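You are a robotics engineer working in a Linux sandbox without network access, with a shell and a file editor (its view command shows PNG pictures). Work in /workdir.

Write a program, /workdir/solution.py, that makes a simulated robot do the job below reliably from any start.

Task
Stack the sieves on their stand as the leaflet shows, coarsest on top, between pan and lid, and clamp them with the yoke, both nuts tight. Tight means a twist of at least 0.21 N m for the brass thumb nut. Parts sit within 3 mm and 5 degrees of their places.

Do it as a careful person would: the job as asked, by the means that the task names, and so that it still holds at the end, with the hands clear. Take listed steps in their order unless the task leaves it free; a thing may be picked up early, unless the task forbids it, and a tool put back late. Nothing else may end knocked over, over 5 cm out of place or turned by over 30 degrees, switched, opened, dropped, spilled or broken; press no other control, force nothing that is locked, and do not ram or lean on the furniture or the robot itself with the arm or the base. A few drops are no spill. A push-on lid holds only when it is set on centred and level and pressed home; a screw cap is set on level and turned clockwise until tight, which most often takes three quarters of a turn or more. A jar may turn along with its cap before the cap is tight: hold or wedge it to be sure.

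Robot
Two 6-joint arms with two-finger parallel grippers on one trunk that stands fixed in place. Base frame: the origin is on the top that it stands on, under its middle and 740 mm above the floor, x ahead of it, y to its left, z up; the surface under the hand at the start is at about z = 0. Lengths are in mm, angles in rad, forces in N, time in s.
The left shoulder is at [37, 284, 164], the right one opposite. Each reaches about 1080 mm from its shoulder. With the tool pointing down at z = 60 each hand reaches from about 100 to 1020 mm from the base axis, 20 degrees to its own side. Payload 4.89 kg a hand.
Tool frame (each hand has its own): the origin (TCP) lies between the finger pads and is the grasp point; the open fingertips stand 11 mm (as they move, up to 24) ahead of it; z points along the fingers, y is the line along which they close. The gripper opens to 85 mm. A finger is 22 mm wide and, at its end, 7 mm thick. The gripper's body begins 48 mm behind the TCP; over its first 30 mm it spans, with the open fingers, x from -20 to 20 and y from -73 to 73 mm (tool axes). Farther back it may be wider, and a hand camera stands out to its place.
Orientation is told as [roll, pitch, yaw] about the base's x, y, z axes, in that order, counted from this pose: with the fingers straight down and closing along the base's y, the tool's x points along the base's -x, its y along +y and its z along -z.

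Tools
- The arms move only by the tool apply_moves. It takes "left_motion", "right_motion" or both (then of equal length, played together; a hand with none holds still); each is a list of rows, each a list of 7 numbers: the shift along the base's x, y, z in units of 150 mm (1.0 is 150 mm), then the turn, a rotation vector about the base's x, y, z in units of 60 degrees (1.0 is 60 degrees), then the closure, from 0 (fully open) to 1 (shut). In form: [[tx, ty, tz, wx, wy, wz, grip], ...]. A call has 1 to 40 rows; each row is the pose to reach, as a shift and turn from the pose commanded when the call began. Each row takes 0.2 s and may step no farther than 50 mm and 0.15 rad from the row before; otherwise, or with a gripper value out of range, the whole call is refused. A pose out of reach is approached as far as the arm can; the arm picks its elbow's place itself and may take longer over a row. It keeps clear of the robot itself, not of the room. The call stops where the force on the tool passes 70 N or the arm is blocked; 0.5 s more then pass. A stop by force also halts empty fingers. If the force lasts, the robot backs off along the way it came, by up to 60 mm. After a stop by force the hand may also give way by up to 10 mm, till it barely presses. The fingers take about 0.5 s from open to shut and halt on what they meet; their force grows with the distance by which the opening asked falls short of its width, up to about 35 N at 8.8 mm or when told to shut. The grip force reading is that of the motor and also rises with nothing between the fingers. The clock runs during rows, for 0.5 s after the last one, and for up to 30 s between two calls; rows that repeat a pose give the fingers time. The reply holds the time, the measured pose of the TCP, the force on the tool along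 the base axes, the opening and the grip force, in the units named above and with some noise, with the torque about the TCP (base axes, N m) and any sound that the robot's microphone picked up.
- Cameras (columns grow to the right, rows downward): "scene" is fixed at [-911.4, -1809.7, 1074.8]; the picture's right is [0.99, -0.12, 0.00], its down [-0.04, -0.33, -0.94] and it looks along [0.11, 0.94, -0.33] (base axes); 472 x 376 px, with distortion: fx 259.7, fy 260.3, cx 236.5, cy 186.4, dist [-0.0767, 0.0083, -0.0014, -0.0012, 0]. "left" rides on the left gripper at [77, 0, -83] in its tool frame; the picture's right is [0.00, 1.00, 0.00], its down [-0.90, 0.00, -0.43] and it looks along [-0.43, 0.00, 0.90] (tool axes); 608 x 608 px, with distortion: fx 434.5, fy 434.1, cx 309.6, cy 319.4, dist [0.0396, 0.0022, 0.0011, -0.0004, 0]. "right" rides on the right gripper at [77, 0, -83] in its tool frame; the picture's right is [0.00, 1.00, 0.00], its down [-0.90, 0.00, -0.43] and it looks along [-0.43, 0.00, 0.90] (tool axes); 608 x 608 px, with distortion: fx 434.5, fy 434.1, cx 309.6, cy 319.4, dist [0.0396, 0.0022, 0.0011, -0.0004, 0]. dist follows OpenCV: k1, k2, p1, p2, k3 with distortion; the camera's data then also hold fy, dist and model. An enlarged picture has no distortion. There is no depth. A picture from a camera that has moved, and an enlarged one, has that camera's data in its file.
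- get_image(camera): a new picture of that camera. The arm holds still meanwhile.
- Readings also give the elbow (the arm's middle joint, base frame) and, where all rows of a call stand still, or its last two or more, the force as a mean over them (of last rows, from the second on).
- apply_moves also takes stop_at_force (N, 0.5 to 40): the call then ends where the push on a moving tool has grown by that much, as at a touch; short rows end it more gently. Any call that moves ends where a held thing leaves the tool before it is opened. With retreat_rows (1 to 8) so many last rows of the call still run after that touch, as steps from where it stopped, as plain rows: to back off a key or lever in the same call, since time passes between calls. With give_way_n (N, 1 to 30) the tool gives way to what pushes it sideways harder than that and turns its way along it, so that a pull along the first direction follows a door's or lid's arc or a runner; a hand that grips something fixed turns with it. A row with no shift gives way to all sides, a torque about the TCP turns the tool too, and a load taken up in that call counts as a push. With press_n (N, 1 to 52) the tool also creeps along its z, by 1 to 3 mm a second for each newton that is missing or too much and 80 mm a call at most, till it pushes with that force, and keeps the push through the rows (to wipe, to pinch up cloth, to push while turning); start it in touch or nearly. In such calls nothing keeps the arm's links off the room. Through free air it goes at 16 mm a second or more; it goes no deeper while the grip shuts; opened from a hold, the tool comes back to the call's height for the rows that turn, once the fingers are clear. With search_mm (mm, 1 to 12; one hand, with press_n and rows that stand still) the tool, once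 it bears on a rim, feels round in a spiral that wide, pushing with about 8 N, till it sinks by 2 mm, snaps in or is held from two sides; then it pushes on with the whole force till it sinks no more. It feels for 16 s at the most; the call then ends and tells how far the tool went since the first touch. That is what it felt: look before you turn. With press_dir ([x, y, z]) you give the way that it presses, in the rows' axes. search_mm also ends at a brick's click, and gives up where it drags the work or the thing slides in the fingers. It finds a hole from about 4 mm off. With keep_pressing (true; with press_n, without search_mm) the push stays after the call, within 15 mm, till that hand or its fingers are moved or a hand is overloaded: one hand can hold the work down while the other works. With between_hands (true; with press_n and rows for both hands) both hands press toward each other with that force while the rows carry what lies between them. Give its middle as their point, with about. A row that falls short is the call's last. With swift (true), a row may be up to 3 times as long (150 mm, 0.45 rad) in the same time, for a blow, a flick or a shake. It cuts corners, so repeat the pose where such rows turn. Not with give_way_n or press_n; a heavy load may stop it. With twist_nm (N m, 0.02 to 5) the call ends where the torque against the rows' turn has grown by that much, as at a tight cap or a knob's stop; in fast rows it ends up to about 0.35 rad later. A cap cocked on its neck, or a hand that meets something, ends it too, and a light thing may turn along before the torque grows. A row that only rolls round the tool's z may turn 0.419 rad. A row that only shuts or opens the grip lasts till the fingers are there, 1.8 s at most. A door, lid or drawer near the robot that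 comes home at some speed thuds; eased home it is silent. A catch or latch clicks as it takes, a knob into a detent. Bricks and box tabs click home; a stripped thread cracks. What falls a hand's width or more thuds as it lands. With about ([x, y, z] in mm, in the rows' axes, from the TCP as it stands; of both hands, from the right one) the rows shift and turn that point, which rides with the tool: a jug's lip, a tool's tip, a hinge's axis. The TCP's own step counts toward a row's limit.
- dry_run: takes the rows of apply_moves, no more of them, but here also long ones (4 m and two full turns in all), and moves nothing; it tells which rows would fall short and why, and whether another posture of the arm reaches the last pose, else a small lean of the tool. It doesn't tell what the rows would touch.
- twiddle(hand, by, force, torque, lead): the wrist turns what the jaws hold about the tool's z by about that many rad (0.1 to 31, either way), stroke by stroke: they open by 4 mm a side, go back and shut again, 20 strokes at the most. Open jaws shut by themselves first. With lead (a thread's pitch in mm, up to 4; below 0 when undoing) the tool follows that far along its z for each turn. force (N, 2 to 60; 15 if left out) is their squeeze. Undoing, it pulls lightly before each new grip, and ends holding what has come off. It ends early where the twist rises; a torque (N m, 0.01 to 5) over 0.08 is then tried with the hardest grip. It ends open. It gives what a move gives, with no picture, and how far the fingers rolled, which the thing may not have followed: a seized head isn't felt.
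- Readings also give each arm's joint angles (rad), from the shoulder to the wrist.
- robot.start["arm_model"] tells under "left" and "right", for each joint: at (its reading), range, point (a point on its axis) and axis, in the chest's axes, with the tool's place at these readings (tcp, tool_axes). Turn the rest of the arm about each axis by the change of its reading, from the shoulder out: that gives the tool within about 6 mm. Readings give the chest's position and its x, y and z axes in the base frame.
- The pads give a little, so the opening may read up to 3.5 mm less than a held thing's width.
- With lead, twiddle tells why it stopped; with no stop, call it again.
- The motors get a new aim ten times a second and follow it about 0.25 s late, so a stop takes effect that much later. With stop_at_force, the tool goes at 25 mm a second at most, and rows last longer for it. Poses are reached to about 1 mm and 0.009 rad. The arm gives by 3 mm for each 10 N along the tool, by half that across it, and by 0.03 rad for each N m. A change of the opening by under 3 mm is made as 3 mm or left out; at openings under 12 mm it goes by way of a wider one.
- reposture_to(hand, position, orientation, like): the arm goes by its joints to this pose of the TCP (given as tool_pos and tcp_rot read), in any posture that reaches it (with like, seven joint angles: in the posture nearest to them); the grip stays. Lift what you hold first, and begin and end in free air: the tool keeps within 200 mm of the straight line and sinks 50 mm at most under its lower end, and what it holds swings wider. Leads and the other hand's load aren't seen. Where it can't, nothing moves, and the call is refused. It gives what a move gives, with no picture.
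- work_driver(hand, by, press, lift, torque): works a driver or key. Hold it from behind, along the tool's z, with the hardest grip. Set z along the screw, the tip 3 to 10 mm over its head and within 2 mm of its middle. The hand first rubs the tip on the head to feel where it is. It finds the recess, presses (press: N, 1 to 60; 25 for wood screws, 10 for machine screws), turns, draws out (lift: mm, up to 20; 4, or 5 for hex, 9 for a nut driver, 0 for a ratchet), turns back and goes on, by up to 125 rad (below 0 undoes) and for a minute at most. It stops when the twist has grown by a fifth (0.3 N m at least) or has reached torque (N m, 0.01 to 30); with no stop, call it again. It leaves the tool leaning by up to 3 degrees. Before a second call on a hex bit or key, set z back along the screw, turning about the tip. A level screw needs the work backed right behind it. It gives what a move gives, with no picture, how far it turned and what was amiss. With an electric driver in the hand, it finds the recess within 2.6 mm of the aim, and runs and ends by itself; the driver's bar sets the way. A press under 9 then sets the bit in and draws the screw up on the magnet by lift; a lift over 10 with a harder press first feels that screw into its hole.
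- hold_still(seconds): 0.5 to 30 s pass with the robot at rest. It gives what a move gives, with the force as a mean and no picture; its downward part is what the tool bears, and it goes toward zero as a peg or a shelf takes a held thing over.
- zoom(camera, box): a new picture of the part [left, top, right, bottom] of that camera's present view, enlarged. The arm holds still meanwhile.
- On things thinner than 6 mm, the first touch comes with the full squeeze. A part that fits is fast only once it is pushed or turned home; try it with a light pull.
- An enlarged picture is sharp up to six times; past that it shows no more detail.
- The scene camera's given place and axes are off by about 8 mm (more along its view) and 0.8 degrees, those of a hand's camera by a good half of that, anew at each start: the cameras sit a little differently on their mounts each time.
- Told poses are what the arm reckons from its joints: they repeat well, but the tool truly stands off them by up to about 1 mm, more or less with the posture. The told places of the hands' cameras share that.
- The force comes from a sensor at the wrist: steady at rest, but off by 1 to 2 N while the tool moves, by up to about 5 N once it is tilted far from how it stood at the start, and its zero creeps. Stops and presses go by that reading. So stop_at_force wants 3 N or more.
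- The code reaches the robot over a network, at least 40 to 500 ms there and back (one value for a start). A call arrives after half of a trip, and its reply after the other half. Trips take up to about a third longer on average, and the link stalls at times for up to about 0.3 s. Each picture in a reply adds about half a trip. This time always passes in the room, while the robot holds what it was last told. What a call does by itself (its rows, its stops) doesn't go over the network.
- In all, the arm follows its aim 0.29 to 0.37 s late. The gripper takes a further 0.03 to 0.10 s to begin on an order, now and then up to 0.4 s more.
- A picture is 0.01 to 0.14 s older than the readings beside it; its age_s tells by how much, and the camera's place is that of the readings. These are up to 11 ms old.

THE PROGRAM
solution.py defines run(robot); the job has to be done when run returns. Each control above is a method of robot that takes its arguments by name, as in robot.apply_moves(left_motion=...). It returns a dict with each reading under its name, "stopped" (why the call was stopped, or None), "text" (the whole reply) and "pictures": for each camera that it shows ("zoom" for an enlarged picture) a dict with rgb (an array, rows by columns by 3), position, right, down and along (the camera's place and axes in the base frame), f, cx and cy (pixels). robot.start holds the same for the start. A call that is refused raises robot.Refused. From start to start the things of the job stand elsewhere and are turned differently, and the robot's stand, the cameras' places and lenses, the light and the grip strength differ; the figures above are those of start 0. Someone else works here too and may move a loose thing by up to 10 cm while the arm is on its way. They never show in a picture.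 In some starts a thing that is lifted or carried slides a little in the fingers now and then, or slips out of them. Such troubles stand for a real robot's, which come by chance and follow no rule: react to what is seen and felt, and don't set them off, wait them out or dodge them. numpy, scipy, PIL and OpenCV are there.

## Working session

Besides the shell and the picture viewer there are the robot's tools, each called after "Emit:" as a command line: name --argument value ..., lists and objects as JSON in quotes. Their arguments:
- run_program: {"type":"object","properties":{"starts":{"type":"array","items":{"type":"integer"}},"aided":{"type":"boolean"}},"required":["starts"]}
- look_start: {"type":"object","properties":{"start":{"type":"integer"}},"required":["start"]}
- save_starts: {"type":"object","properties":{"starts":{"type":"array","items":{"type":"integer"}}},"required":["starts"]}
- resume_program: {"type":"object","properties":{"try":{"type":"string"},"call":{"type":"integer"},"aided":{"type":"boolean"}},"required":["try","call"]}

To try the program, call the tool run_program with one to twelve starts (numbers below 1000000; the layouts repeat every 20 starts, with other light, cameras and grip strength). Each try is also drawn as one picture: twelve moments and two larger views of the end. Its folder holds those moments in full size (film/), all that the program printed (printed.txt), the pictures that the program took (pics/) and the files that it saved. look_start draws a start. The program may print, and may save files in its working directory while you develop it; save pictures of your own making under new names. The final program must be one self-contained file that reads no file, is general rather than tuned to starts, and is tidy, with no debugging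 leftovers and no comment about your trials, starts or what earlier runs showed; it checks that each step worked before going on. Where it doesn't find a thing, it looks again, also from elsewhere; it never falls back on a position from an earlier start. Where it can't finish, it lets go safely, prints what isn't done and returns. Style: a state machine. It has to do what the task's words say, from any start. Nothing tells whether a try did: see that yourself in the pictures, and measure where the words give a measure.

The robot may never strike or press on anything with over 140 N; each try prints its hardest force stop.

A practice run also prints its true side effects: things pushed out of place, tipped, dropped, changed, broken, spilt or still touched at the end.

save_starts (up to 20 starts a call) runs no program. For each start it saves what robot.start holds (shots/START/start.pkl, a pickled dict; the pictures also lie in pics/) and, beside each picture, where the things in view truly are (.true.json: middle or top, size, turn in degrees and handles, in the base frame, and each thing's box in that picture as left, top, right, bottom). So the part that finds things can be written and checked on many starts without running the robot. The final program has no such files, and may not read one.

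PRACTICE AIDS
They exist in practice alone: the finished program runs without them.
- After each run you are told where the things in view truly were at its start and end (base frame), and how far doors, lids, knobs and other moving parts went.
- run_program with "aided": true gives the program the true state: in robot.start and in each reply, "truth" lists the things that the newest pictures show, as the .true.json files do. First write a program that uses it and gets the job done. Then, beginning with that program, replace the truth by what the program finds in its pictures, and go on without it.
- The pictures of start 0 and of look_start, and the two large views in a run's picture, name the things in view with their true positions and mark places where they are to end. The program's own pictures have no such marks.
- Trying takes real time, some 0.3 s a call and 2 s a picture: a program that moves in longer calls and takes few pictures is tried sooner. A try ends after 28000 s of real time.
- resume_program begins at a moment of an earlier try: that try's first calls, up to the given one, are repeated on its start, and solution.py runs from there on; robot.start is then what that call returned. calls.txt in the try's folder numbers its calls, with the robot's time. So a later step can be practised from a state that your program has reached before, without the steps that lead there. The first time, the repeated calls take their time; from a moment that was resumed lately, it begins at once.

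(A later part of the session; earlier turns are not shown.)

```bash
cd /workdir && ls && ls runs/014_start21 runs/014_start22 && wc -l src/* && cat src/a_geom.py src/b_view.py src/c_fit.py
```

```text
dev
pics
runs
shots
solution.py
src
start0
runs/014_start21:
calls.pkl
calls.txt
film
film.png
log.txt
pics
printed.txt
solution.py

runs/014_start22:
calls.pkl
calls.txt
film
film.png
log.txt
pics
printed.txt
solution.py
   94 src/a_geom.py
   67 src/b_view.py
  153 src/c_fit.py
  166 src/d_parts.py
  114 src/e_sight.py
  205 src/f_hand.py
  467 src/g_job.py
 1266 total
"""Stacks the pan, the sieves and the lid on the sieve stand and clamps them with the yoke and its two nuts.

Lengths are in mm and angles in rad. A part's own frame has its origin in the middle of its underside, z up;
x points at a sieve's label, along the yoke, and out of the stand's front.
"""
import cv2
import numpy as np
from scipy.ndimage import gaussian_filter1d
from scipy.optimize import least_squares
from scipy.spatial.transform import Rotation

rad = np.radians
UP = np.array([0.0, 0.0, 1.0])


# ---------------------------------------------------------------- geometry

def turn(vector):
    return cv2.Rodrigues(np.asarray(vector, float))[0]


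def rotvec(matrix):
    return Rotation.from_matrix(matrix).as_rotvec()


def wrap(angle):
    return (angle + np.pi) % (2 * np.pi) - np.pi


def heading(angle):
    return np.array([np.cos(angle), np.sin(angle), 0.0])


def ring_points(radius, z, count=24):
    return np.array([radius * heading(a) + z * UP for a in np.linspace(0, 2 * np.pi, count, endpoint=False)])


class Pose:
    """A place p and axes R (as columns)."""

    def __init__(self, p=(0, 0, 0), R=None):
        self.p = np.array(p, float)
        self.R = np.eye(3) if R is None else R

    @staticmethod
    def level(p, yaw=0.0):
        return Pose(p, turn(yaw * UP))

    def __matmul__(self, other):
        return Pose(self(other.p), self.R @ other.R)

    def __call__(self, points):
        return np.asarray(points) @ self.R.T + self.p

    def inverse(self):
        return Pose(-self.p @ self.R, self.R.T)

    def shifted(self, by):
        return Pose(self.p + by, self.R)

    def nudged(self, step):
        """Shifted by step[:3] and turned about its origin by step[3:], both along its own axes."""
        return self @ Pose(step[:3], turn(step[3:]))

    @property
    def yaw(self):
        return np.arctan2(self.R[1, 0] - self.R[0, 1], self.R[0, 0] + self.R[1, 1])

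    @property
    def tilt(self):
        return np.arccos(np.clip(self.R[2, 2], -1, 1))


FINGERS_DOWN = np.diag([-1.0, 1.0, -1.0])


def fingertip(width):
    """How far the fingertips stand ahead of the TCP at this opening."""
    return 11 + 57.15 * (np.sqrt(1 - (width / 114.3 - 0.1028) ** 2) - 0.767)


def finger_boxes(width):
    """Boxes (low corner, high corner; tool frame) round both fingers and their links."""
    tip, half = fingertip(width), width / 2
    one = [((-11, half, tip - 10), (11, half + 8, tip)),
           ((-11, half, tip - 40), (11, half + 16, tip - 10)),
           ((-20, half, tip - 72), (20, half + 24, tip - 38)),
           ((-20, half, -78), (20, min(half + 62, 75), tip - 52))]
    other = [((lo[0], -hi[1], lo[2]), (hi[0], -lo[1], hi[2])) for lo, hi in one]
    return np.array(one + other, float)


def corners(box):
    return np.array([[x, y, z] for x in box[:, 0] for y in box[:, 1] for z in box[:, 2]])


# ---------------------------------------------------------------- pictures

class View:
    """One picture of a hand camera: undistorted, white-balanced, and with the camera's mount error allowed for."""

    def __init__(self, picture, tool, width, mount):
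        self.focal = picture["f"]
        self.lens = np.array([[self.focal, 0, picture["cx"]], [0, picture.get("fy", self.focal), picture["cy"]], [0, 0, 1]])
        rgb = picture["rgb"].astype(np.float32) + 1
        light = rgb.mean(2, keepdims=True)
        self.image = rgb / (np.median((rgb / light)[::4, ::4].reshape(-1, 3), 0) * np.median(light))
        self.clear = np.zeros(rgb.shape[:2], np.uint8)
        self.clear[4:-4, 4:-4] = 1
        if "dist" in picture:
            maps = cv2.initUndistortRectifyMap(self.lens, np.array(picture["dist"], float), None, self.lens,
                                               self.clear.shape[::-1], cv2.CV_32FC1)
            self.image = cv2.remap(self.image, *maps, cv2.INTER_CUBIC, borderMode=cv2.BORDER_REPLICATE)
            self.clear &= cv2.remap(self.clear, *maps, cv2.INTER_NEAREST)
        u, _, vt = np.linalg.svd(np.array([picture["right"], picture["down"], picture["along"]], float).T)
        self.told = Pose(picture["position"], u @ vt)
        self.camera = self.told.nudged(mount)
        self.blurred = {}
        for box in finger_boxes(width):
            self.hide(tool(corners(box)))

    def project(self, points):
        matrix = self.camera.R @ self.lens.T
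        rays = points.reshape(-1, 3) @ matrix - self.camera.p @ matrix
        return (rays[:, :2] / np.maximum(rays[:, 2:], 5.0)).reshape(points.shape[:-1] + (2,))

    def within(self, points):
        """Which of these points fall inside the picture."""
        pixels = self.project(points)
        return ((pixels > 0) & (pixels < self.clear.shape[::-1])).all(-1)

    def hide(self, points):
        """Leaves what lies behind the convex hull of these points out of all measurements."""
        hull = cv2.convexHull(np.clip(self.project(points), -20000, 20000).astype(np.int32))
        cv2.fillConvexPoly(self.clear, hull, 0)
        cv2.polylines(self.clear, [hull], True, 0, 8)
        self.blurred = {}

    def colours(self, points, blur=0.7):
        """The colours at these points (grey of middle brightness is 1, 1, 1); NaN where they can't be seen."""
        if blur not in self.blurred:
            self.blurred[blur] = cv2.GaussianBlur(self.image, (0, 0), blur)
            self.blurred[blur][self.clear == 0] = np.nan
        count = points.size // 3
        pixels = np.zeros((count // 1024 + 1, 1024, 2), np.float32)
        pixels.reshape(-1, 2)[:count] = self.project(points.reshape(-1, 3))
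        values = cv2.remap(self.blurred[blur], pixels, None, cv2.INTER_LINEAR, borderMode=cv2.BORDER_REPLICATE)
        return values.reshape(-1, 3)[:count].reshape(points.shape)

    def shade(self, points, blur=0.7):
        """Hue (degrees), saturation and brightness of what is seen at these points; NaN if most are hidden."""
        colours = self.colours(points, blur)
        colours = colours[np.isfinite(colours[:, 0])]
        if len(colours) < len(points) / 3:
            return np.nan, np.nan, np.nan
        colour = np.median(colours, 0)
        across = colour @ np.exp(1j * rad([0, 120, 240])) / 1.5
        return np.degrees(np.angle(across)), abs(across) / colour.mean(), colour.mean()

    def pixel_size(self, point):
        return np.linalg.norm(point - self.camera.p) / self.focal


# ---------------------------------------------------------------- outlines and their fit to pictures

class Outline:
    """Samples of a thing's upright walls. A wall that faces the camera is bounded by its foot, any other by its top.

    A top or foot of NaN is no edge; a foot of None is the top again. tint weighs red, green and blue so that the sum
    rises from the background to the thing, and reverse tells how much an edge of the opposite sense still counts.
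    A meshed wall borders on bright wires with dark gaps between them.
    """

    def __init__(self, rows):
        self.rows = rows
        self.xy, self.normal, self.top, self.foot = rows[:, :2], rows[:, 2:5], rows[:, 5], rows[:, 6]
        self.tint, self.reverse, self.meshed = rows[:, 7:10], rows[:, 10], rows[:, 11] > 0

    def __add__(self, other):
        return Outline(np.vstack([self.rows, other.rows]))

    @staticmethod
    def walls(xy, normal, top, foot, tint, reverse=0.0, meshed=False):
        rest = [0, top, top if foot is None else foot, *tint, reverse, meshed]
        return Outline(np.hstack([xy, normal, np.tile(rest, (len(xy), 1))]))

    @staticmethod
    def circle(radius, *edge, at=(0, 0), count=72, **kind):
        """A negative radius makes a bore."""
        out = ring_points(1, 0, count)[:, :2]
        return Outline.walls(at + abs(radius) * out, np.sign(radius) * out, *edge, **kind)

    @staticmethod
    def rectangle(size, *edge):
        xy, normal = [], []
        for out in np.array([[1, 0], [-1, 0], [0, 1], [0, -1]]):
            side = np.abs(out[::-1])
            length = side @ size - 8
            for along in np.linspace(-length / 2, length / 2, int(length / 4) + 2):
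                xy.append(out * size / 2 + along * side)
                normal.append(out)
        return Outline.walls(np.array(xy), np.array(normal), *edge)

    def edge(self, eye):
        """The boundary as seen from eye, and which samples have one; in the thing's frame, for one eye or many."""
        facing = eye[..., :2] @ self.normal[:, :2].T > (self.xy * self.normal[:, :2]).sum(1)
        z = np.where(facing, self.foot, self.top)
        points = np.concatenate([np.broadcast_to(self.xy, z.shape + (2,)), np.nan_to_num(z)[..., None]], -1)
        return points, np.isfinite(z)


def scan(view, outline, R, places, step):
    """How well the outline, turned by R, agrees with the picture at each of these places (1 at best)."""
    scores = []
    gap = outline.normal @ R.T * step * 0.7
    blur = max(0.7, round(0.7 * step / view.pixel_size(places.mean(0))) / 2)
    for chunk in np.array_split(places, len(places) // 500 + 1):
        points, valid = outline.edge((view.camera.p - chunk) @ R)
        points = (points.reshape(-1, 3) @ R.T).reshape(points.shape) + chunk[:, None]
        rise = np.einsum("pnc,nc->pn", view.colours(points - gap, blur) - view.colours(points + gap, blur), outline.tint)
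        seen = valid & np.isfinite(rise)
        vote = np.tanh(np.nan_to_num(rise) / 2)
        vote = np.where(vote < 0, vote * (0.5 - 2 * outline.reverse), vote) * seen
        scores.append(vote.sum(1) / np.maximum(seen.sum(1), 0.45 * valid.sum(1) + 1))
    return np.concatenate(scores)


def grid(centre, reach, step):
    xs, ys = (np.arange(-(r // step), r // step + 1) * step for r in np.broadcast_to(reach, 2))
    return centre + np.stack(np.meshgrid(xs, ys, [0.0]), -1).reshape(-1, 3)


def best_places(view, outline, places, step, count):
    """The best few of these places for a round outline, each well apart from the others."""
    places = places[view.within(places)]
    if len(places):
        scores = scan(view, Outline(outline.rows[::3]), np.eye(3), places, step)
        for _ in range(count):
            if scores.max() > 0.15:
                best = places[scores.argmax()]
                yield best
                scores[np.linalg.norm(places - best, axis=1) < 6 * step] = 0


def best_yaw(view, outline, place):
    yaws = rad(np.arange(90, 270, 4))
    return max(yaws, key=lambda yaw: scan(view, outline, turn(yaw * UP), place[None], 5)[0])


def match_edges(view, outline, pose, reach):
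    """Looks for the edge within reach of each sample.

    Returns the samples (thing's frame), the pixels found for them, the edge's normals in the picture,
    and how many samples were in sight.
    """
    points, valid = outline.edge(pose.inverse()(view.camera.p))
    pixel = view.pixel_size(pose(points.mean(0)))
    step = max(pixel / 3, reach / 20)
    offsets = np.arange(-round(reach / step) - 5, round(reach / step) + 6) * step
    along = np.cross(UP, outline.normal)
    lines = points + offsets[:, None, None] * outline.normal
    colours = np.mean([view.colours(pose(lines + k * pixel * along)) for k in (-1, 0, 1)], 0)
    if outline.meshed.any():
        wires = np.max([view.colours(pose(lines + k * along)) for k in np.linspace(-2.8, 2.8, 11)], 0)
        colours[:, outline.meshed] = wires[:, outline.meshed]
    rise = ((colours[:-4] - colours[4:]) * outline.tint).sum(-1)
    rise = np.maximum(rise, -outline.reverse * rise)
    offsets = offsets[2:-2]
    seen = valid & np.isfinite(rise[len(rise) // 2])
    rise = gaussian_filter1d(rise, 1.0, axis=0, radius=2)
    peaks = (rise[1:-1] >= rise[:-2]) & (rise[1:-1] > rise[2:]) & (rise[1:-1] > 0.3)
    merit = np.where(peaks, rise[1:-1], 0) * np.exp(-0.5 * (offsets[1:-1, None] / reach) ** 2)
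    found = np.flatnonzero(seen & (merit.max(0) > 0))
    best = merit.argmax(0)[found] + 1
    before, peak, after = (rise[best + k, found] for k in (-1, 0, 1))
    offset = offsets[best] + step * 0.5 * (before - after) / np.minimum(before - 2 * peak + after, -1e-9)
    hits = points[found] + offset[:, None] * outline.normal[found]
    pixels = view.project(pose(hits))
    tangent = view.project(pose(hits + 0.2 * along[found])) - pixels
    normals = np.stack([tangent[:, 1], -tangent[:, 0]], 1) / np.linalg.norm(tangent, axis=1)[:, None]
    return points[found], pixels, normals, seen.sum()


def fit(view, outline, pose, slack, reach):
    """Pulls the outline onto the picture's edges; slack is how far each of the pose's six freedoms may well be off.

    Returns the pose and the share of the samples in sight that lie on an edge.
    """
    spread = np.diag(slack)[:, np.flatnonzero(slack)]
    unit = np.eye(spread.shape[1])
    pixel = view.pixel_size(pose.p)
    x = np.zeros(len(unit))
    for now in np.maximum([reach, reach / 2, reach / 4, 0], 1.5 * pixel):
        points, pixels, normals, in_sight = match_edges(view, outline, pose.nudged(spread @ x), now)
        if len(points) < 8:
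            return pose, 0.0
        errors, *moved = (((view.project(pose.nudged(spread @ at)(points)) - pixels) * normals).sum(1)
                          for at in (x, *(x + 0.01 * unit)))
        slopes = (np.array(moved) - errors).T / 0.01
        step = np.zeros(len(unit))
        for _ in range(6):
            weighted = slopes.T / (1 + ((errors + slopes @ step) * pixel / (0.35 * now)) ** 2)
            step = -np.linalg.solve(weighted @ slopes + unit, weighted @ errors + x)
        x = x + step
    agreeing = (np.abs(errors + slopes @ step) < 0.6 + 0.15 / pixel).sum()
    return pose.nudged(spread @ x), agreeing / max(in_sight, 0.2 * len(outline.rows))


def home_in(view, outline, pose, reach, step):
    """The pose shifted sideways, by up to reach, to where the outline agrees best with the picture."""
    for reach, step in ((reach, step), (1.7 * step, step / 3)):
        places = grid(pose.p, reach, step)
        pose = Pose(places[scan(view, outline, pose.R, places, step).argmax()], pose.R)
    return pose
```

```bash
cd /workdir && cat src/d_parts.py src/e_sight.py src/f_hand.py
```

```text
# ---------------------------------------------------------------- the things of the job

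def tint(hue, gain):
    """Weights of red, green and blue that pick out this hue (degrees) from any grey."""
    return gain * np.cos(rad(hue - np.array([0, 120, 240]))) / 1.5


LIGHT = np.full(3, 5.0)
STEEL_ON_TEAL = np.array([12.0, 0.0, 0.0])

RIM, BORE, WALL_HEIGHT, PITCH = 53.0, 50.5, 35.0, 27.0
LABEL_HALF_ANGLE = 25
BASE_SIZE, BASE_TOP, RING_TOP = np.array([139.4, 199.4]), 23.0, 28.4
ROD_SPAN, ROD_TOP, THREAD_PITCH = 72.0, 225.0, 1.25
RODS = np.array([[0, ROD_SPAN, 0], [0, -ROD_SPAN, 0]])

BASE = Outline.rectangle(BASE_SIZE, 21.0, 5.5, tint(183, 40))
RING = Outline.circle(57, RING_TOP, None, STEEL_ON_TEAL) + Outline.circle(-51, RING_TOP, None, STEEL_ON_TEAL)
ROD_TIP = Outline.circle(4, -1, None, 4 * LIGHT, 0.7, count=48) + Outline.circle(3, 0, None, 4 * LIGHT, 0.9, count=48)


class Part:
    """A loose thing of the job; seat is its place in the stand's frame, pose where it was last seen."""

    labelled = False
    agreement = 0.5     # share of its outline that has to show
    rest = 4.0          # height of its underside on the tray
    entry = 8.0         # how far above its landing it begins to enter
    thread = 0.0        # how far above its seat it lands
    spins = rad(np.arange(0, 360, 12))

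    def __init__(self, name, hue, seat, outline):
        self.name, self.hue, self.seat, self.outline = name, hue, seat, outline
        self.mark = outline
        self.pose = None

    def hull(self):
        return np.vstack([ring_points(self.radius, z, 32) for z in np.linspace(0, self.height, 4)])

    def has_colour(self, view, pose):
        hue, saturation, _ = view.shade(pose(self.skin))
        if self.hue is None:
            return saturation < 0.075
        return saturation > 0.07 and abs(wrap(rad(hue - self.hue))) < rad(14)

    def grips(self):
        """Poses of the tool in the part's frame, each with its cost."""
        for yaw, lean, cost in self.leans:
            R = turn(rad(yaw) * UP) @ FINGERS_DOWN @ turn([0, rad(lean), 0])
            tips = np.array([[x, 0, fingertip(self.width)] for x in (-11, 11)]) @ R.T
            pinch = R @ [-lean / 10, 0, 17]
            yield Pose(self.pinch - [pinch[0], pinch[1], tips[:, 2].min()], R), cost


class Dish(Part):
    """The pan or a sieve, pinched by its wall."""

    radius, height, width, opening = RIM, WALL_HEIGHT, 4.0, 20.0
    pinch = np.array([51.3, 0, 17.0])
    leans = [(yaw, lean, cost) for yaw in (90, -90) for lean, cost in ((0, 0), (15, 6))]
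    skin = ring_points(51.8, WALL_HEIGHT - 1)

    def has_dark_rim(self, view, pose):
        return view.shade(pose(self.skin))[2] < 0.83 * view.shade(pose(ring_points(20, 10)), 3)[2]

    def has_coarse_mesh(self, view, pose):
        floor = pose(grid([0, 0, 10], 18, 3.3))
        ripple = np.abs(view.colours(floor).sum(1) / view.colours(floor, max(2, round(2 / view.pixel_size(pose.p)))).sum(1) - 1)
        return (ripple > 0.05).sum() > 0.4 * np.isfinite(ripple).sum()


class Pan(Dish):
    def __init__(self, seat):
        rim = Outline.circle(RIM, WALL_HEIGHT, None, LIGHT, 0.5) + Outline.circle(-BORE, WALL_HEIGHT, None, LIGHT, 0.5)
        super().__init__("pan", None, seat, rim)

    def has_colour(self, view, pose):
        bare_floor = view.shade(pose(ring_points(20, 10)))[1] < 0.06 and not self.has_coarse_mesh(view, pose)
        return super().has_colour(view, pose) and bare_floor and not self.has_dark_rim(view, pose)


class Sieve(Dish):
    labelled = True

    def __init__(self, name, hue, seat):
        super().__init__(name, hue, seat, Outline.circle(RIM, WALL_HEIGHT, 8.0, tint(hue, 18))
                         + Outline.circle(-BORE, WALL_HEIGHT, 10.0, tint(hue, 18)))


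class BlackSieve(Dish):
    labelled = True
    agreement = 0.3

    def __init__(self, seat):
        walls = Outline.circle(RIM, WALL_HEIGHT, 8.0, -LIGHT, 0.4) + Outline.circle(-BORE, WALL_HEIGHT, 10.0, -LIGHT, meshed=True)
        sheen = Outline.circle(RIM, np.nan, WALL_HEIGHT, 3 * LIGHT) + Outline.circle(-BORE, np.nan, WALL_HEIGHT, 3 * LIGHT)
        super().__init__("black sieve", None, seat, walls + sheen)
        self.mark = sheen + Outline.circle(-44, 22, 12, -2 * LIGHT)

    def has_colour(self, view, pose):
        if view.pixel_size(pose.p) < 0.8:
            return super().has_colour(view, pose) and self.has_coarse_mesh(view, pose)
        wall, mesh = view.colours(pose(self.skin)).sum(1), view.colours(pose(ring_points(24, 16)), 3).sum(1)
        dark_all_round = (wall < 0.92 * mesh).sum() > 0.75 * np.isfinite(wall + mesh).sum()
        return super().has_colour(view, pose) and self.has_dark_rim(view, pose) and dark_all_round


class Lid(Part):
    radius, height, width, opening = RIM, 37.0, 18.0, 43.0
    agreement = 0.62
    pinch = np.array([0, 0, 15.5])
    leans = [(0, 0, 0), (0, 15, 6)]
    skin = ring_points(40, 11)

    def __init__(self, seat):
        super().__init__("lid", None, seat, Outline.circle(52.6, 11, None, LIGHT, 0.6) + Outline.circle(9, 35, 11, -LIGHT, count=36))

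    def has_colour(self, view, pose):
        dark_knob = view.shade(pose(ring_points(4, 37)))[2] < 0.85 * view.shade(pose(self.skin))[2]
        return super().has_colour(view, pose) and dark_knob

    def hull(self):
        return np.vstack([ring_points(RIM, 0, 32), ring_points(RIM, 11, 32), ring_points(9, 24, 8), ring_points(9, 37, 8)])


class Yoke(Part):
    radius, height, width, opening = 92.0, 12.0, 36.0, 50.0
    rest, entry = 11.0, 29.0
    spins = [0, np.pi]
    pinch = np.array([0, 0, 1.2])
    leans = [(0, lean, abs(lean - 25) / 5) for lean in (0, 12, 25, 33, 40, 46)]
    skin = np.array([[x, y, 12.0] for x in (-85, -55, -35, -18, 18, 35, 55, 85) for y in (-11, 11)])

    def __init__(self, seat):
        orange = tint(24, 14)
        bore = Outline.circle(-10.3, 12, None, orange, count=32)
        holes = [Outline.circle(-4.55, 12, None, orange, at=(x, 0), count=32) for x in (-ROD_SPAN, ROD_SPAN)]
        super().__init__("yoke", 24, seat, sum(holes, bore + Outline.rectangle(np.array([180.0, 36.0]), 12, 0, orange)))
        self.mark = bore

    def hull(self):
        return np.array([[x, y, z] for x in range(-90, 91, 10) for y in (-18, 18) for z in (0, 12)], float)


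class Nut(Part):
    radius, height, width, opening = 14.0, 16.0, 27.7, 43.0
    entry, thread = 9.7, 7.3
    pinch = np.array([0, 0, 7.5])
    leans = [(0, 0, 0), (0, 12, 6), (0, 22, 10)]
    skin = ring_points(8.7, 16)

    def __init__(self, name, seat):
        brass = tint(43, 14)
        super().__init__(name, 43, seat, Outline.circle(13.45, 16, 6.5, brass, count=48) + Outline.circle(-4.2, 16, None, brass, count=32))


def make_parts():
    """The parts in the leaflet's order: the sieves go from 0.09 mm (blue) up to 2 mm (black), labels to the front."""
    levels = [Pose([0, 0, BASE_TOP + i * PITCH]) for i in range(7)]
    yoke = Pose.level(levels[6].p + 11 * UP, np.pi / 2)
    return [Pan(levels[0]), Sieve("blue sieve", 221, levels[1]), Sieve("green sieve", 127, levels[2]),
            Sieve("yellow sieve", 45, levels[3]), Sieve("red sieve", 2, levels[4]), BlackSieve(levels[5]),
            Lid(levels[6]), Yoke(yoke),
            Nut("first nut", Pose(yoke.p + 12 * UP + RODS[0])), Nut("second nut", Pose(yoke.p + 12 * UP + RODS[1]))]


# ---------------------------------------------------------------- finding things in pictures

WORK_AREA = np.array([370.0, 0.0, 0.0]), (260, 620)


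def sight_stand(view):
    """The stand with its ring in sight anywhere in the picture, or None."""
    for place in best_places(view, RING, grid(*WORK_AREA, 5), 5, 6):
        pose = sight_base(view, Pose.level(place, best_yaw(view, BASE, place)), 10)
        if pose:
            return pose
    return None


def sight_base(view, near, reach):
    """The stand by its teal base, within reach of near; or None."""
    pose, share = fit(view, BASE, home_in(view, BASE, near, reach, 3), [5, 5, 0, 0, 0, 0.1], 4)
    return pose if share > 0.4 else None


def sight_rod(view, near, reach):
    """The middle of the rod's tip within reach of near, or None."""
    pose, share = fit(view, ROD_TIP, home_in(view, ROD_TIP, Pose(near), reach, 0.6), [1, 1, 0, 0, 0, 0], 0.3)
    return pose.p if share > 0.3 else None


def sight_part(view, part, centre, reach, height):
    """The part within reach of centre, its underside at about this height; or None."""
    step = 2.5 if part.radius < 20 else 4
    found = []
    for place in best_places(view, part.mark, grid([centre[0], centre[1], height], reach, step), step, 8):
        pose = Pose.level(place, best_yaw(view, part.outline, place) if isinstance(part, Yoke) else 0.0)
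        pose = home_in(view, part.outline, pose, 3 * step, 2.5)
        if part.has_colour(view, pose):
            pose, share = measure(view, part, pose)
            if share > part.agreement and part.has_colour(view, pose):
                found.append((share - 0.003 * np.linalg.norm(pose.p[:2] - centre[:2]), pose))
    return max(found, key=lambda item: item[0], default=(0, None))[1]


def measure(view, part, near):
    """The part's pose, taken as level unless it plainly isn't, and its share of agreeing samples."""
    spin = 0.1 * isinstance(part, Yoke)
    large = part.radius / view.pixel_size(near.p) > 25
    level, level_share = fit(view, part.outline, Pose.level(near.p, near.yaw), [3, 3, 5 * large, 0, 0, spin], 2.5)
    if large:
        tilted, tilted_share = fit(view, part.outline, near, [3, 3, 5, 0.15, 0.15, spin], 4)
        if tilted.tilt > rad(2.5) and tilted_share > 1.2 * level_share:
            return tilted, tilted_share
    return level, level_share


def sight_held(view, part, tool, held):
    """The part's pose in the tool's frame; between the pads it may have slid and swung from held. None if not seen."""
    pads = Pose([0, 0, 16])
    slides = np.array([[x, 0, z] for x in np.arange(-9, 9.1, 1.5) for z in np.arange(-4.5, 12.1, 1.5)]) @ tool.R.T
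    guesses = []
    for swing in rad(np.arange(-15, 16, 5)):
        pose = tool @ pads.nudged([0, 0, 0, 0, swing, 0]) @ pads.inverse() @ held
        scores = scan(view, part.outline, pose.R, pose.p + slides, 1.8)
        guesses.append((scores.max() - 0.2 * abs(swing), pose.shifted(slides[scores.argmax()])))
    expected = tool @ held
    spin = 0.05 * isinstance(part, Yoke)
    free, free_share = fit(view, part.outline, max(guesses, key=lambda item: item[0])[1], [2, 2, 3, 0.1, 0.1, spin], 2.5)
    fixed, fixed_share = max((fit(view, part.outline, Pose(p, expected.R), [2, 2, 3, 0, 0, spin], 2) for p in (expected.p, free.p)),
                             key=lambda item: item[1])
    swung = np.arccos(min(1, free.R[:, 2] @ expected.R[:, 2])) > rad(1.5) and free_share > 1.1 * fixed_share
    pose, share = (free, free_share) if swung else (fixed, fixed_share)
    return tool.inverse() @ pose if share > 0.6 * part.agreement else None


def sight_label(view, pose):
    """The sieve's pose with x turned to its label, or None if no end of the label shows."""
    wall = np.stack([ring_points(RIM + 0.2, z, 360) for z in np.linspace(17, 26, 7)])
    eye = pose.inverse()(view.camera.p)
    facing = (wall[0, :, :2] @ eye[:2] / RIM - RIM) / eye[2] > 0.1
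    white = np.where(facing, view.colours(pose(wall)).min(-1).mean(0), np.nan)
    best, best_score = None, 0.3
    for middle in range(360):
        inside = white[(middle + np.arange(-LABEL_HALF_ANGLE, LABEL_HALF_ANGLE + 1)) % 360]
        steps = []
        for side in (-1, 1):
            end = middle + side * LABEL_HALF_ANGLE
            label, bare = (white[(end + way * side * np.arange(1, 4)) % 360].mean() for way in (-1, 1))
            if np.isfinite(label + bare) and np.isfinite(inside).sum() > 15:
                lift = min(label, 1.5 * np.nanmedian(inside) - 0.5 * bare) - bare
                steps.append(lift / bare + 0.1 * (label - bare))
        if steps and min(steps) > 0.3 and sum(steps) > best_score:
            best, best_score = middle, sum(steps)
    return None if best is None else pose @ Pose.level([0, 0, 0], rad(best))


def solve_mount(sightings, stand):
    """The camera's mount error and the stand's pose that best explain sightings of known points of the stand.

    Each sighting is (told camera, the point as seen in the camera's frame, the point in the stand's frame, the weight
    of its distance). Also returns the largest miss.
    """
    slack = np.array([4, 4, 4, 0.006, 0.006, 0.006, 20, 20, 0.02])

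    def misses(x):
        pose = Pose.level(stand.p + [x[6], x[7], 0], stand.yaw + x[8])
        rows = []
        for told, seen, point, weight in sightings:
            due = told.nudged(x[:6]).inverse()(pose(point))
            far, due_far = np.linalg.norm(seen), np.linalg.norm(due)
            rows.append([*(seen * due_far / far - due), weight * (far - due_far)])
        return np.ravel(rows), pose

    x = least_squares(lambda x: np.r_[misses(x * slack)[0] / 0.4, x], np.zeros(9), method="lm").x * slack
    miss, pose = misses(x)
    return x[:6], pose, np.abs(miss).max()


# ---------------------------------------------------------------- a hand

SAFE_HEIGHT = 295.0     # with the TCP this high, the hand and its load pass over the rods
WIDE_OPEN = 85.0
WRIST_RANGE = rad(163)
BODY_BOXES = np.array([((-20, -75, -78), (20, 75, -48)),        # gripper body
                       ((40, -24, -142), (102, 24, -58)),       # camera
                       ((-62, -35, -142), (0, 35, -70)),        # block opposite the camera
                       ((-48, -48, -300), (48, 48, -78))], float)   # wrist


class Setback(Exception):
    """A step didn't work as meant."""


def upright(p, yaw):
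    """The tool's pose at p with the fingers straight down."""
    return Pose(p, turn(yaw * UP) @ FINGERS_DOWN)


def yaw_and_lean(tool):
    attitude = Pose(R=tool.R @ FINGERS_DOWN)
    return attitude.yaw, rotvec(turn(-attitude.yaw * UP) @ attitude.R)


def raised(pose, height):
    return Pose([pose.p[0], pose.p[1], max(pose.p[2], height)], pose.R)


def clearance(tool, width, points):
    """The least gap between the hand and these points."""
    local = tool.inverse()(points[np.linalg.norm(points[:, :2] - tool.p[:2], axis=1) < 260])[:, None]
    boxes = np.vstack([finger_boxes(width), BODY_BOXES])
    gaps = np.maximum(np.maximum(boxes[:, 0] - local, local - boxes[:, 1]), 0)
    return np.sqrt(np.min((gaps ** 2).sum(-1), initial=1e4))


class Hand:
    """One arm with its gripper and camera."""

    def __init__(self, robot, name):
        self.robot, self.name = robot, name
        self.base = np.array(robot.start["arm_model"][name]["point"][0], float) * [1, 1, 0]
        self.side = np.sign(self.base[1])
        self.opening = WIDE_OPEN
        self.mount = np.zeros(6)
        self.stand = None       # the stand's pose as this arm reckons it
        self.note(robot.start)
        self.eye = self.pose.inverse() @ self.view(robot.start["pictures"][name]).told

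    def note(self, reply):
        angles = reply[self.name + "_tcp_rot"]
        self.pose = Pose(reply[self.name + "_tool_pos"], Rotation.from_euler("xyz", angles).as_matrix() @ FINGERS_DOWN)
        self.width = reply[self.name + "_width"]
        self.force = np.array(reply[self.name + "_force"], float)
        self.stopped = reply.get("stopped")
        return reply

    def bearing(self, tool):
        """The direction from the arm's base to the wrist, and their distance."""
        x, y, _ = tool([0, 0, -242]) - self.base
        return np.arctan2(y, x), np.hypot(x, y)

    def wrist_turn(self, tool):
        return wrap(yaw_and_lean(tool)[0] - self.bearing(tool)[0])

    def rows(self, goals, step, turn_step):
        """Rows of apply_moves, less the grip, that lead through these poses without winding the wrist past its ends."""
        def unfold(tool):
            return np.r_[tool.p, self.bearing(tool)[0] + self.wrist_turn(tool), yaw_and_lean(tool)[1]]

        rows, here, last = [], unfold(self.pose), np.zeros(3)
        for there in map(unfold, goals):
            way = there - here
            angle = abs(way[3]) + np.linalg.norm(way[4:])
            count = int(max(np.linalg.norm(way[:3]) / step, angle / turn_step)) + 1
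            for at in here + way * np.arange(1, count + 1)[:, None] / count:
                vector = rotvec(turn(at[3] * UP) @ turn(at[4:]) @ FINGERS_DOWN @ self.pose.R.T)
                long_way = vector * (1 - 2 * np.pi / max(np.linalg.norm(vector), 1e-6))
                last = min((vector, long_way), key=lambda v: np.linalg.norm(v - last))
                rows.append(np.r_[(at[:3] - self.pose.p) / 150, last / rad(60)])
            here = there
        return rows

    def motion(self, rows):
        return {self.name + "_motion": [[*map(float, row), 1 - self.opening / WIDE_OPEN] for row in rows]}

    def can_reach(self, *goals):
        rows = self.rows(goals, 400, 1.2)
        return "every row is in reach" in self.robot.dry_run(**self.motion(rows))["text"]

    def play(self, rows, **options):
        self.note(self.robot.apply_moves(**self.motion(rows), **options))

    def move(self, *goals, step=40):
        """Goes through these poses in free air."""
        rows = self.rows(goals, step, 0.14)
        if len(rows) > 40 and len(goals) > 1:
            for goal in goals:
                self.move(goal, step=step)
            return
        self.play(rows[:40])
        if len(rows) > 40 and not self.stopped:
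            self.play(self.rows(goals, step, 0.14)[:40])
        if self.stopped:
            raise Setback(f"the {self.name} hand was stopped: {self.stopped}")
        if np.linalg.norm(self.pose.p - goals[-1].p) > 8:
            raise Setback(f"the {self.name} hand fell short")

    def travel(self, goal, step=40):
        """Goes up, across and down to goal."""
        way = [raised(self.pose, SAFE_HEIGHT), raised(goal, SAFE_HEIGHT), goal]
        if self.pose.p[2] < SAFE_HEIGHT - 10:
            self.move(way[0], step=step)
        self.move(way[1], step=step)
        if goal.p[2] < SAFE_HEIGHT:
            self.move(goal, step=step)

    def settle(self, goal, tolerance):
        """Moves to goal, and corrects till it is there to within tolerance sideways."""
        for _ in range(6):
            self.move(goal, step=20)
            swing = 70 * np.linalg.norm(rotvec(goal.R @ self.pose.R.T))
            if max(np.linalg.norm((self.pose.p - goal.p)[:2]), swing / 1.5) < tolerance:
                break

    def lower(self, depth, force, step=3.0):
        """Goes straight down by depth, or till it touches; tells whether it did."""
        count = int(depth / step) + 1
        self.play([[0, 0, -depth * i / count / 150, 0, 0, 0] for i in range(1, count + 1)][:40], stop_at_force=force)
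        return bool(self.stopped)

    def set_opening(self, opening):
        self.opening = opening
        self.play([np.zeros(6)])

    def view(self, picture):
        return View(picture, self.pose, self.width, self.mount)

    def look(self):
        return self.view(self.robot.get_image(camera=self.name)["pictures"][self.name])

    def zoom(self, view, point, radius):
        """An enlarged picture of what lies within radius of a point of this view."""
        size = view.clear.shape[0]
        half = int(np.clip(1.15 * radius / view.pixel_size(point), 50, size / 2 - 1))
        u, v = np.clip(view.project(point), half, size - half - 1).astype(int).tolist()
        return self.view(self.robot.zoom(camera=self.name, box=[u - half, v - half, u + half, v + half])["pictures"]["zoom"])

    def camera_at(self, point, yaw, height):
        """The upright pose, with the TCP at this height, that puts the camera straight over point."""
        offset = upright([0, 0, 0], yaw)(self.eye.nudged(self.mount).p)
        return upright([point[0] - offset[0], point[1] - offset[1], height], yaw)

    def look_at(self, point, side=np.pi, distance=140):
        """Looks down at point with the camera that far from it toward side, or as nearly so as the arm can."""
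        self.opening = WIDE_OPEN
        for near, swing, skew in ((1, 0, 0), (1, 0.4, 0), (1, -0.4, 0), (1, 0, 0.45), (1, 0, -0.45), (0.5, 0, 0), (0.2, 1.2, 0), (0.2, -1.2, 0)):
            goal = self.camera_at(point + near * distance * heading(side + swing), side + swing + skew + np.pi, SAFE_HEIGHT)
            if abs(self.wrist_turn(goal)) < WRIST_RANGE and self.can_reach(raised(self.pose, SAFE_HEIGHT), goal):
                self.travel(goal)
                return self.look()
        return None

    def park(self):
        goal = upright(self.base + [340, 60 * self.side, 380], 0)
        if np.linalg.norm(self.pose.p - goal.p) > 20:
            self.travel(goal)


# ---------------------------------------------------------------- choosing a grip

class Plan:
    """How a hand takes a part and where it puts it.

    grip is the tool's pose in the part's frame turned by pick; that frame ends up at destination turned by place.
    """

    def __init__(self, cost, hand, grip, pick, place, destination, key):
        self.cost, self.hand, self.grip, self.destination, self.key = cost, hand, grip, destination, key
        self.pick, self.place = Pose.level([0, 0, 0], pick), Pose.level([0, 0, 0], place)


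def pose_cost(hand, tool, width, obstacles, backdrop):
    """How awkward this pose of the tool is; infinite if the hand doesn't fit there."""
    gap, wrist = clearance(tool, width, obstacles), abs(hand.wrist_turn(tool))
    if gap < 1.5 or wrist > WRIST_RANGE:
        return np.inf
    cramped = max(0, min(262, 725 - 1.7 * tool([0, 0, -242])[2]) - hand.bearing(tool)[1])
    return (60 / (min(gap, 25) + 2) + 0.7 * wrist ** 2 + cramped / 2
            + max(0, 15 - clearance(tool, width, backdrop)))


def plans(hand, part, destination, keep_label, obstacles, backdrop):
    """The ways to bring the part to destination with this hand."""
    for index, (grip, grip_cost) in enumerate(part.grips()):
        picks, places = ([pose_cost(hand, pose @ Pose.level([0, 0, 0], spin) @ grip, part.opening, obstacles, backdrop)
                          for spin in part.spins] for pose in (part.pose, destination))
        for i, pick in enumerate(part.spins):
            j = i if keep_label else int(np.argmin(places))
            cost = grip_cost + picks[i] + places[j]
            if np.isfinite(cost):
                yield Plan(cost, hand, grip, pick, part.spins[j], destination, (hand.name, index, i))
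```

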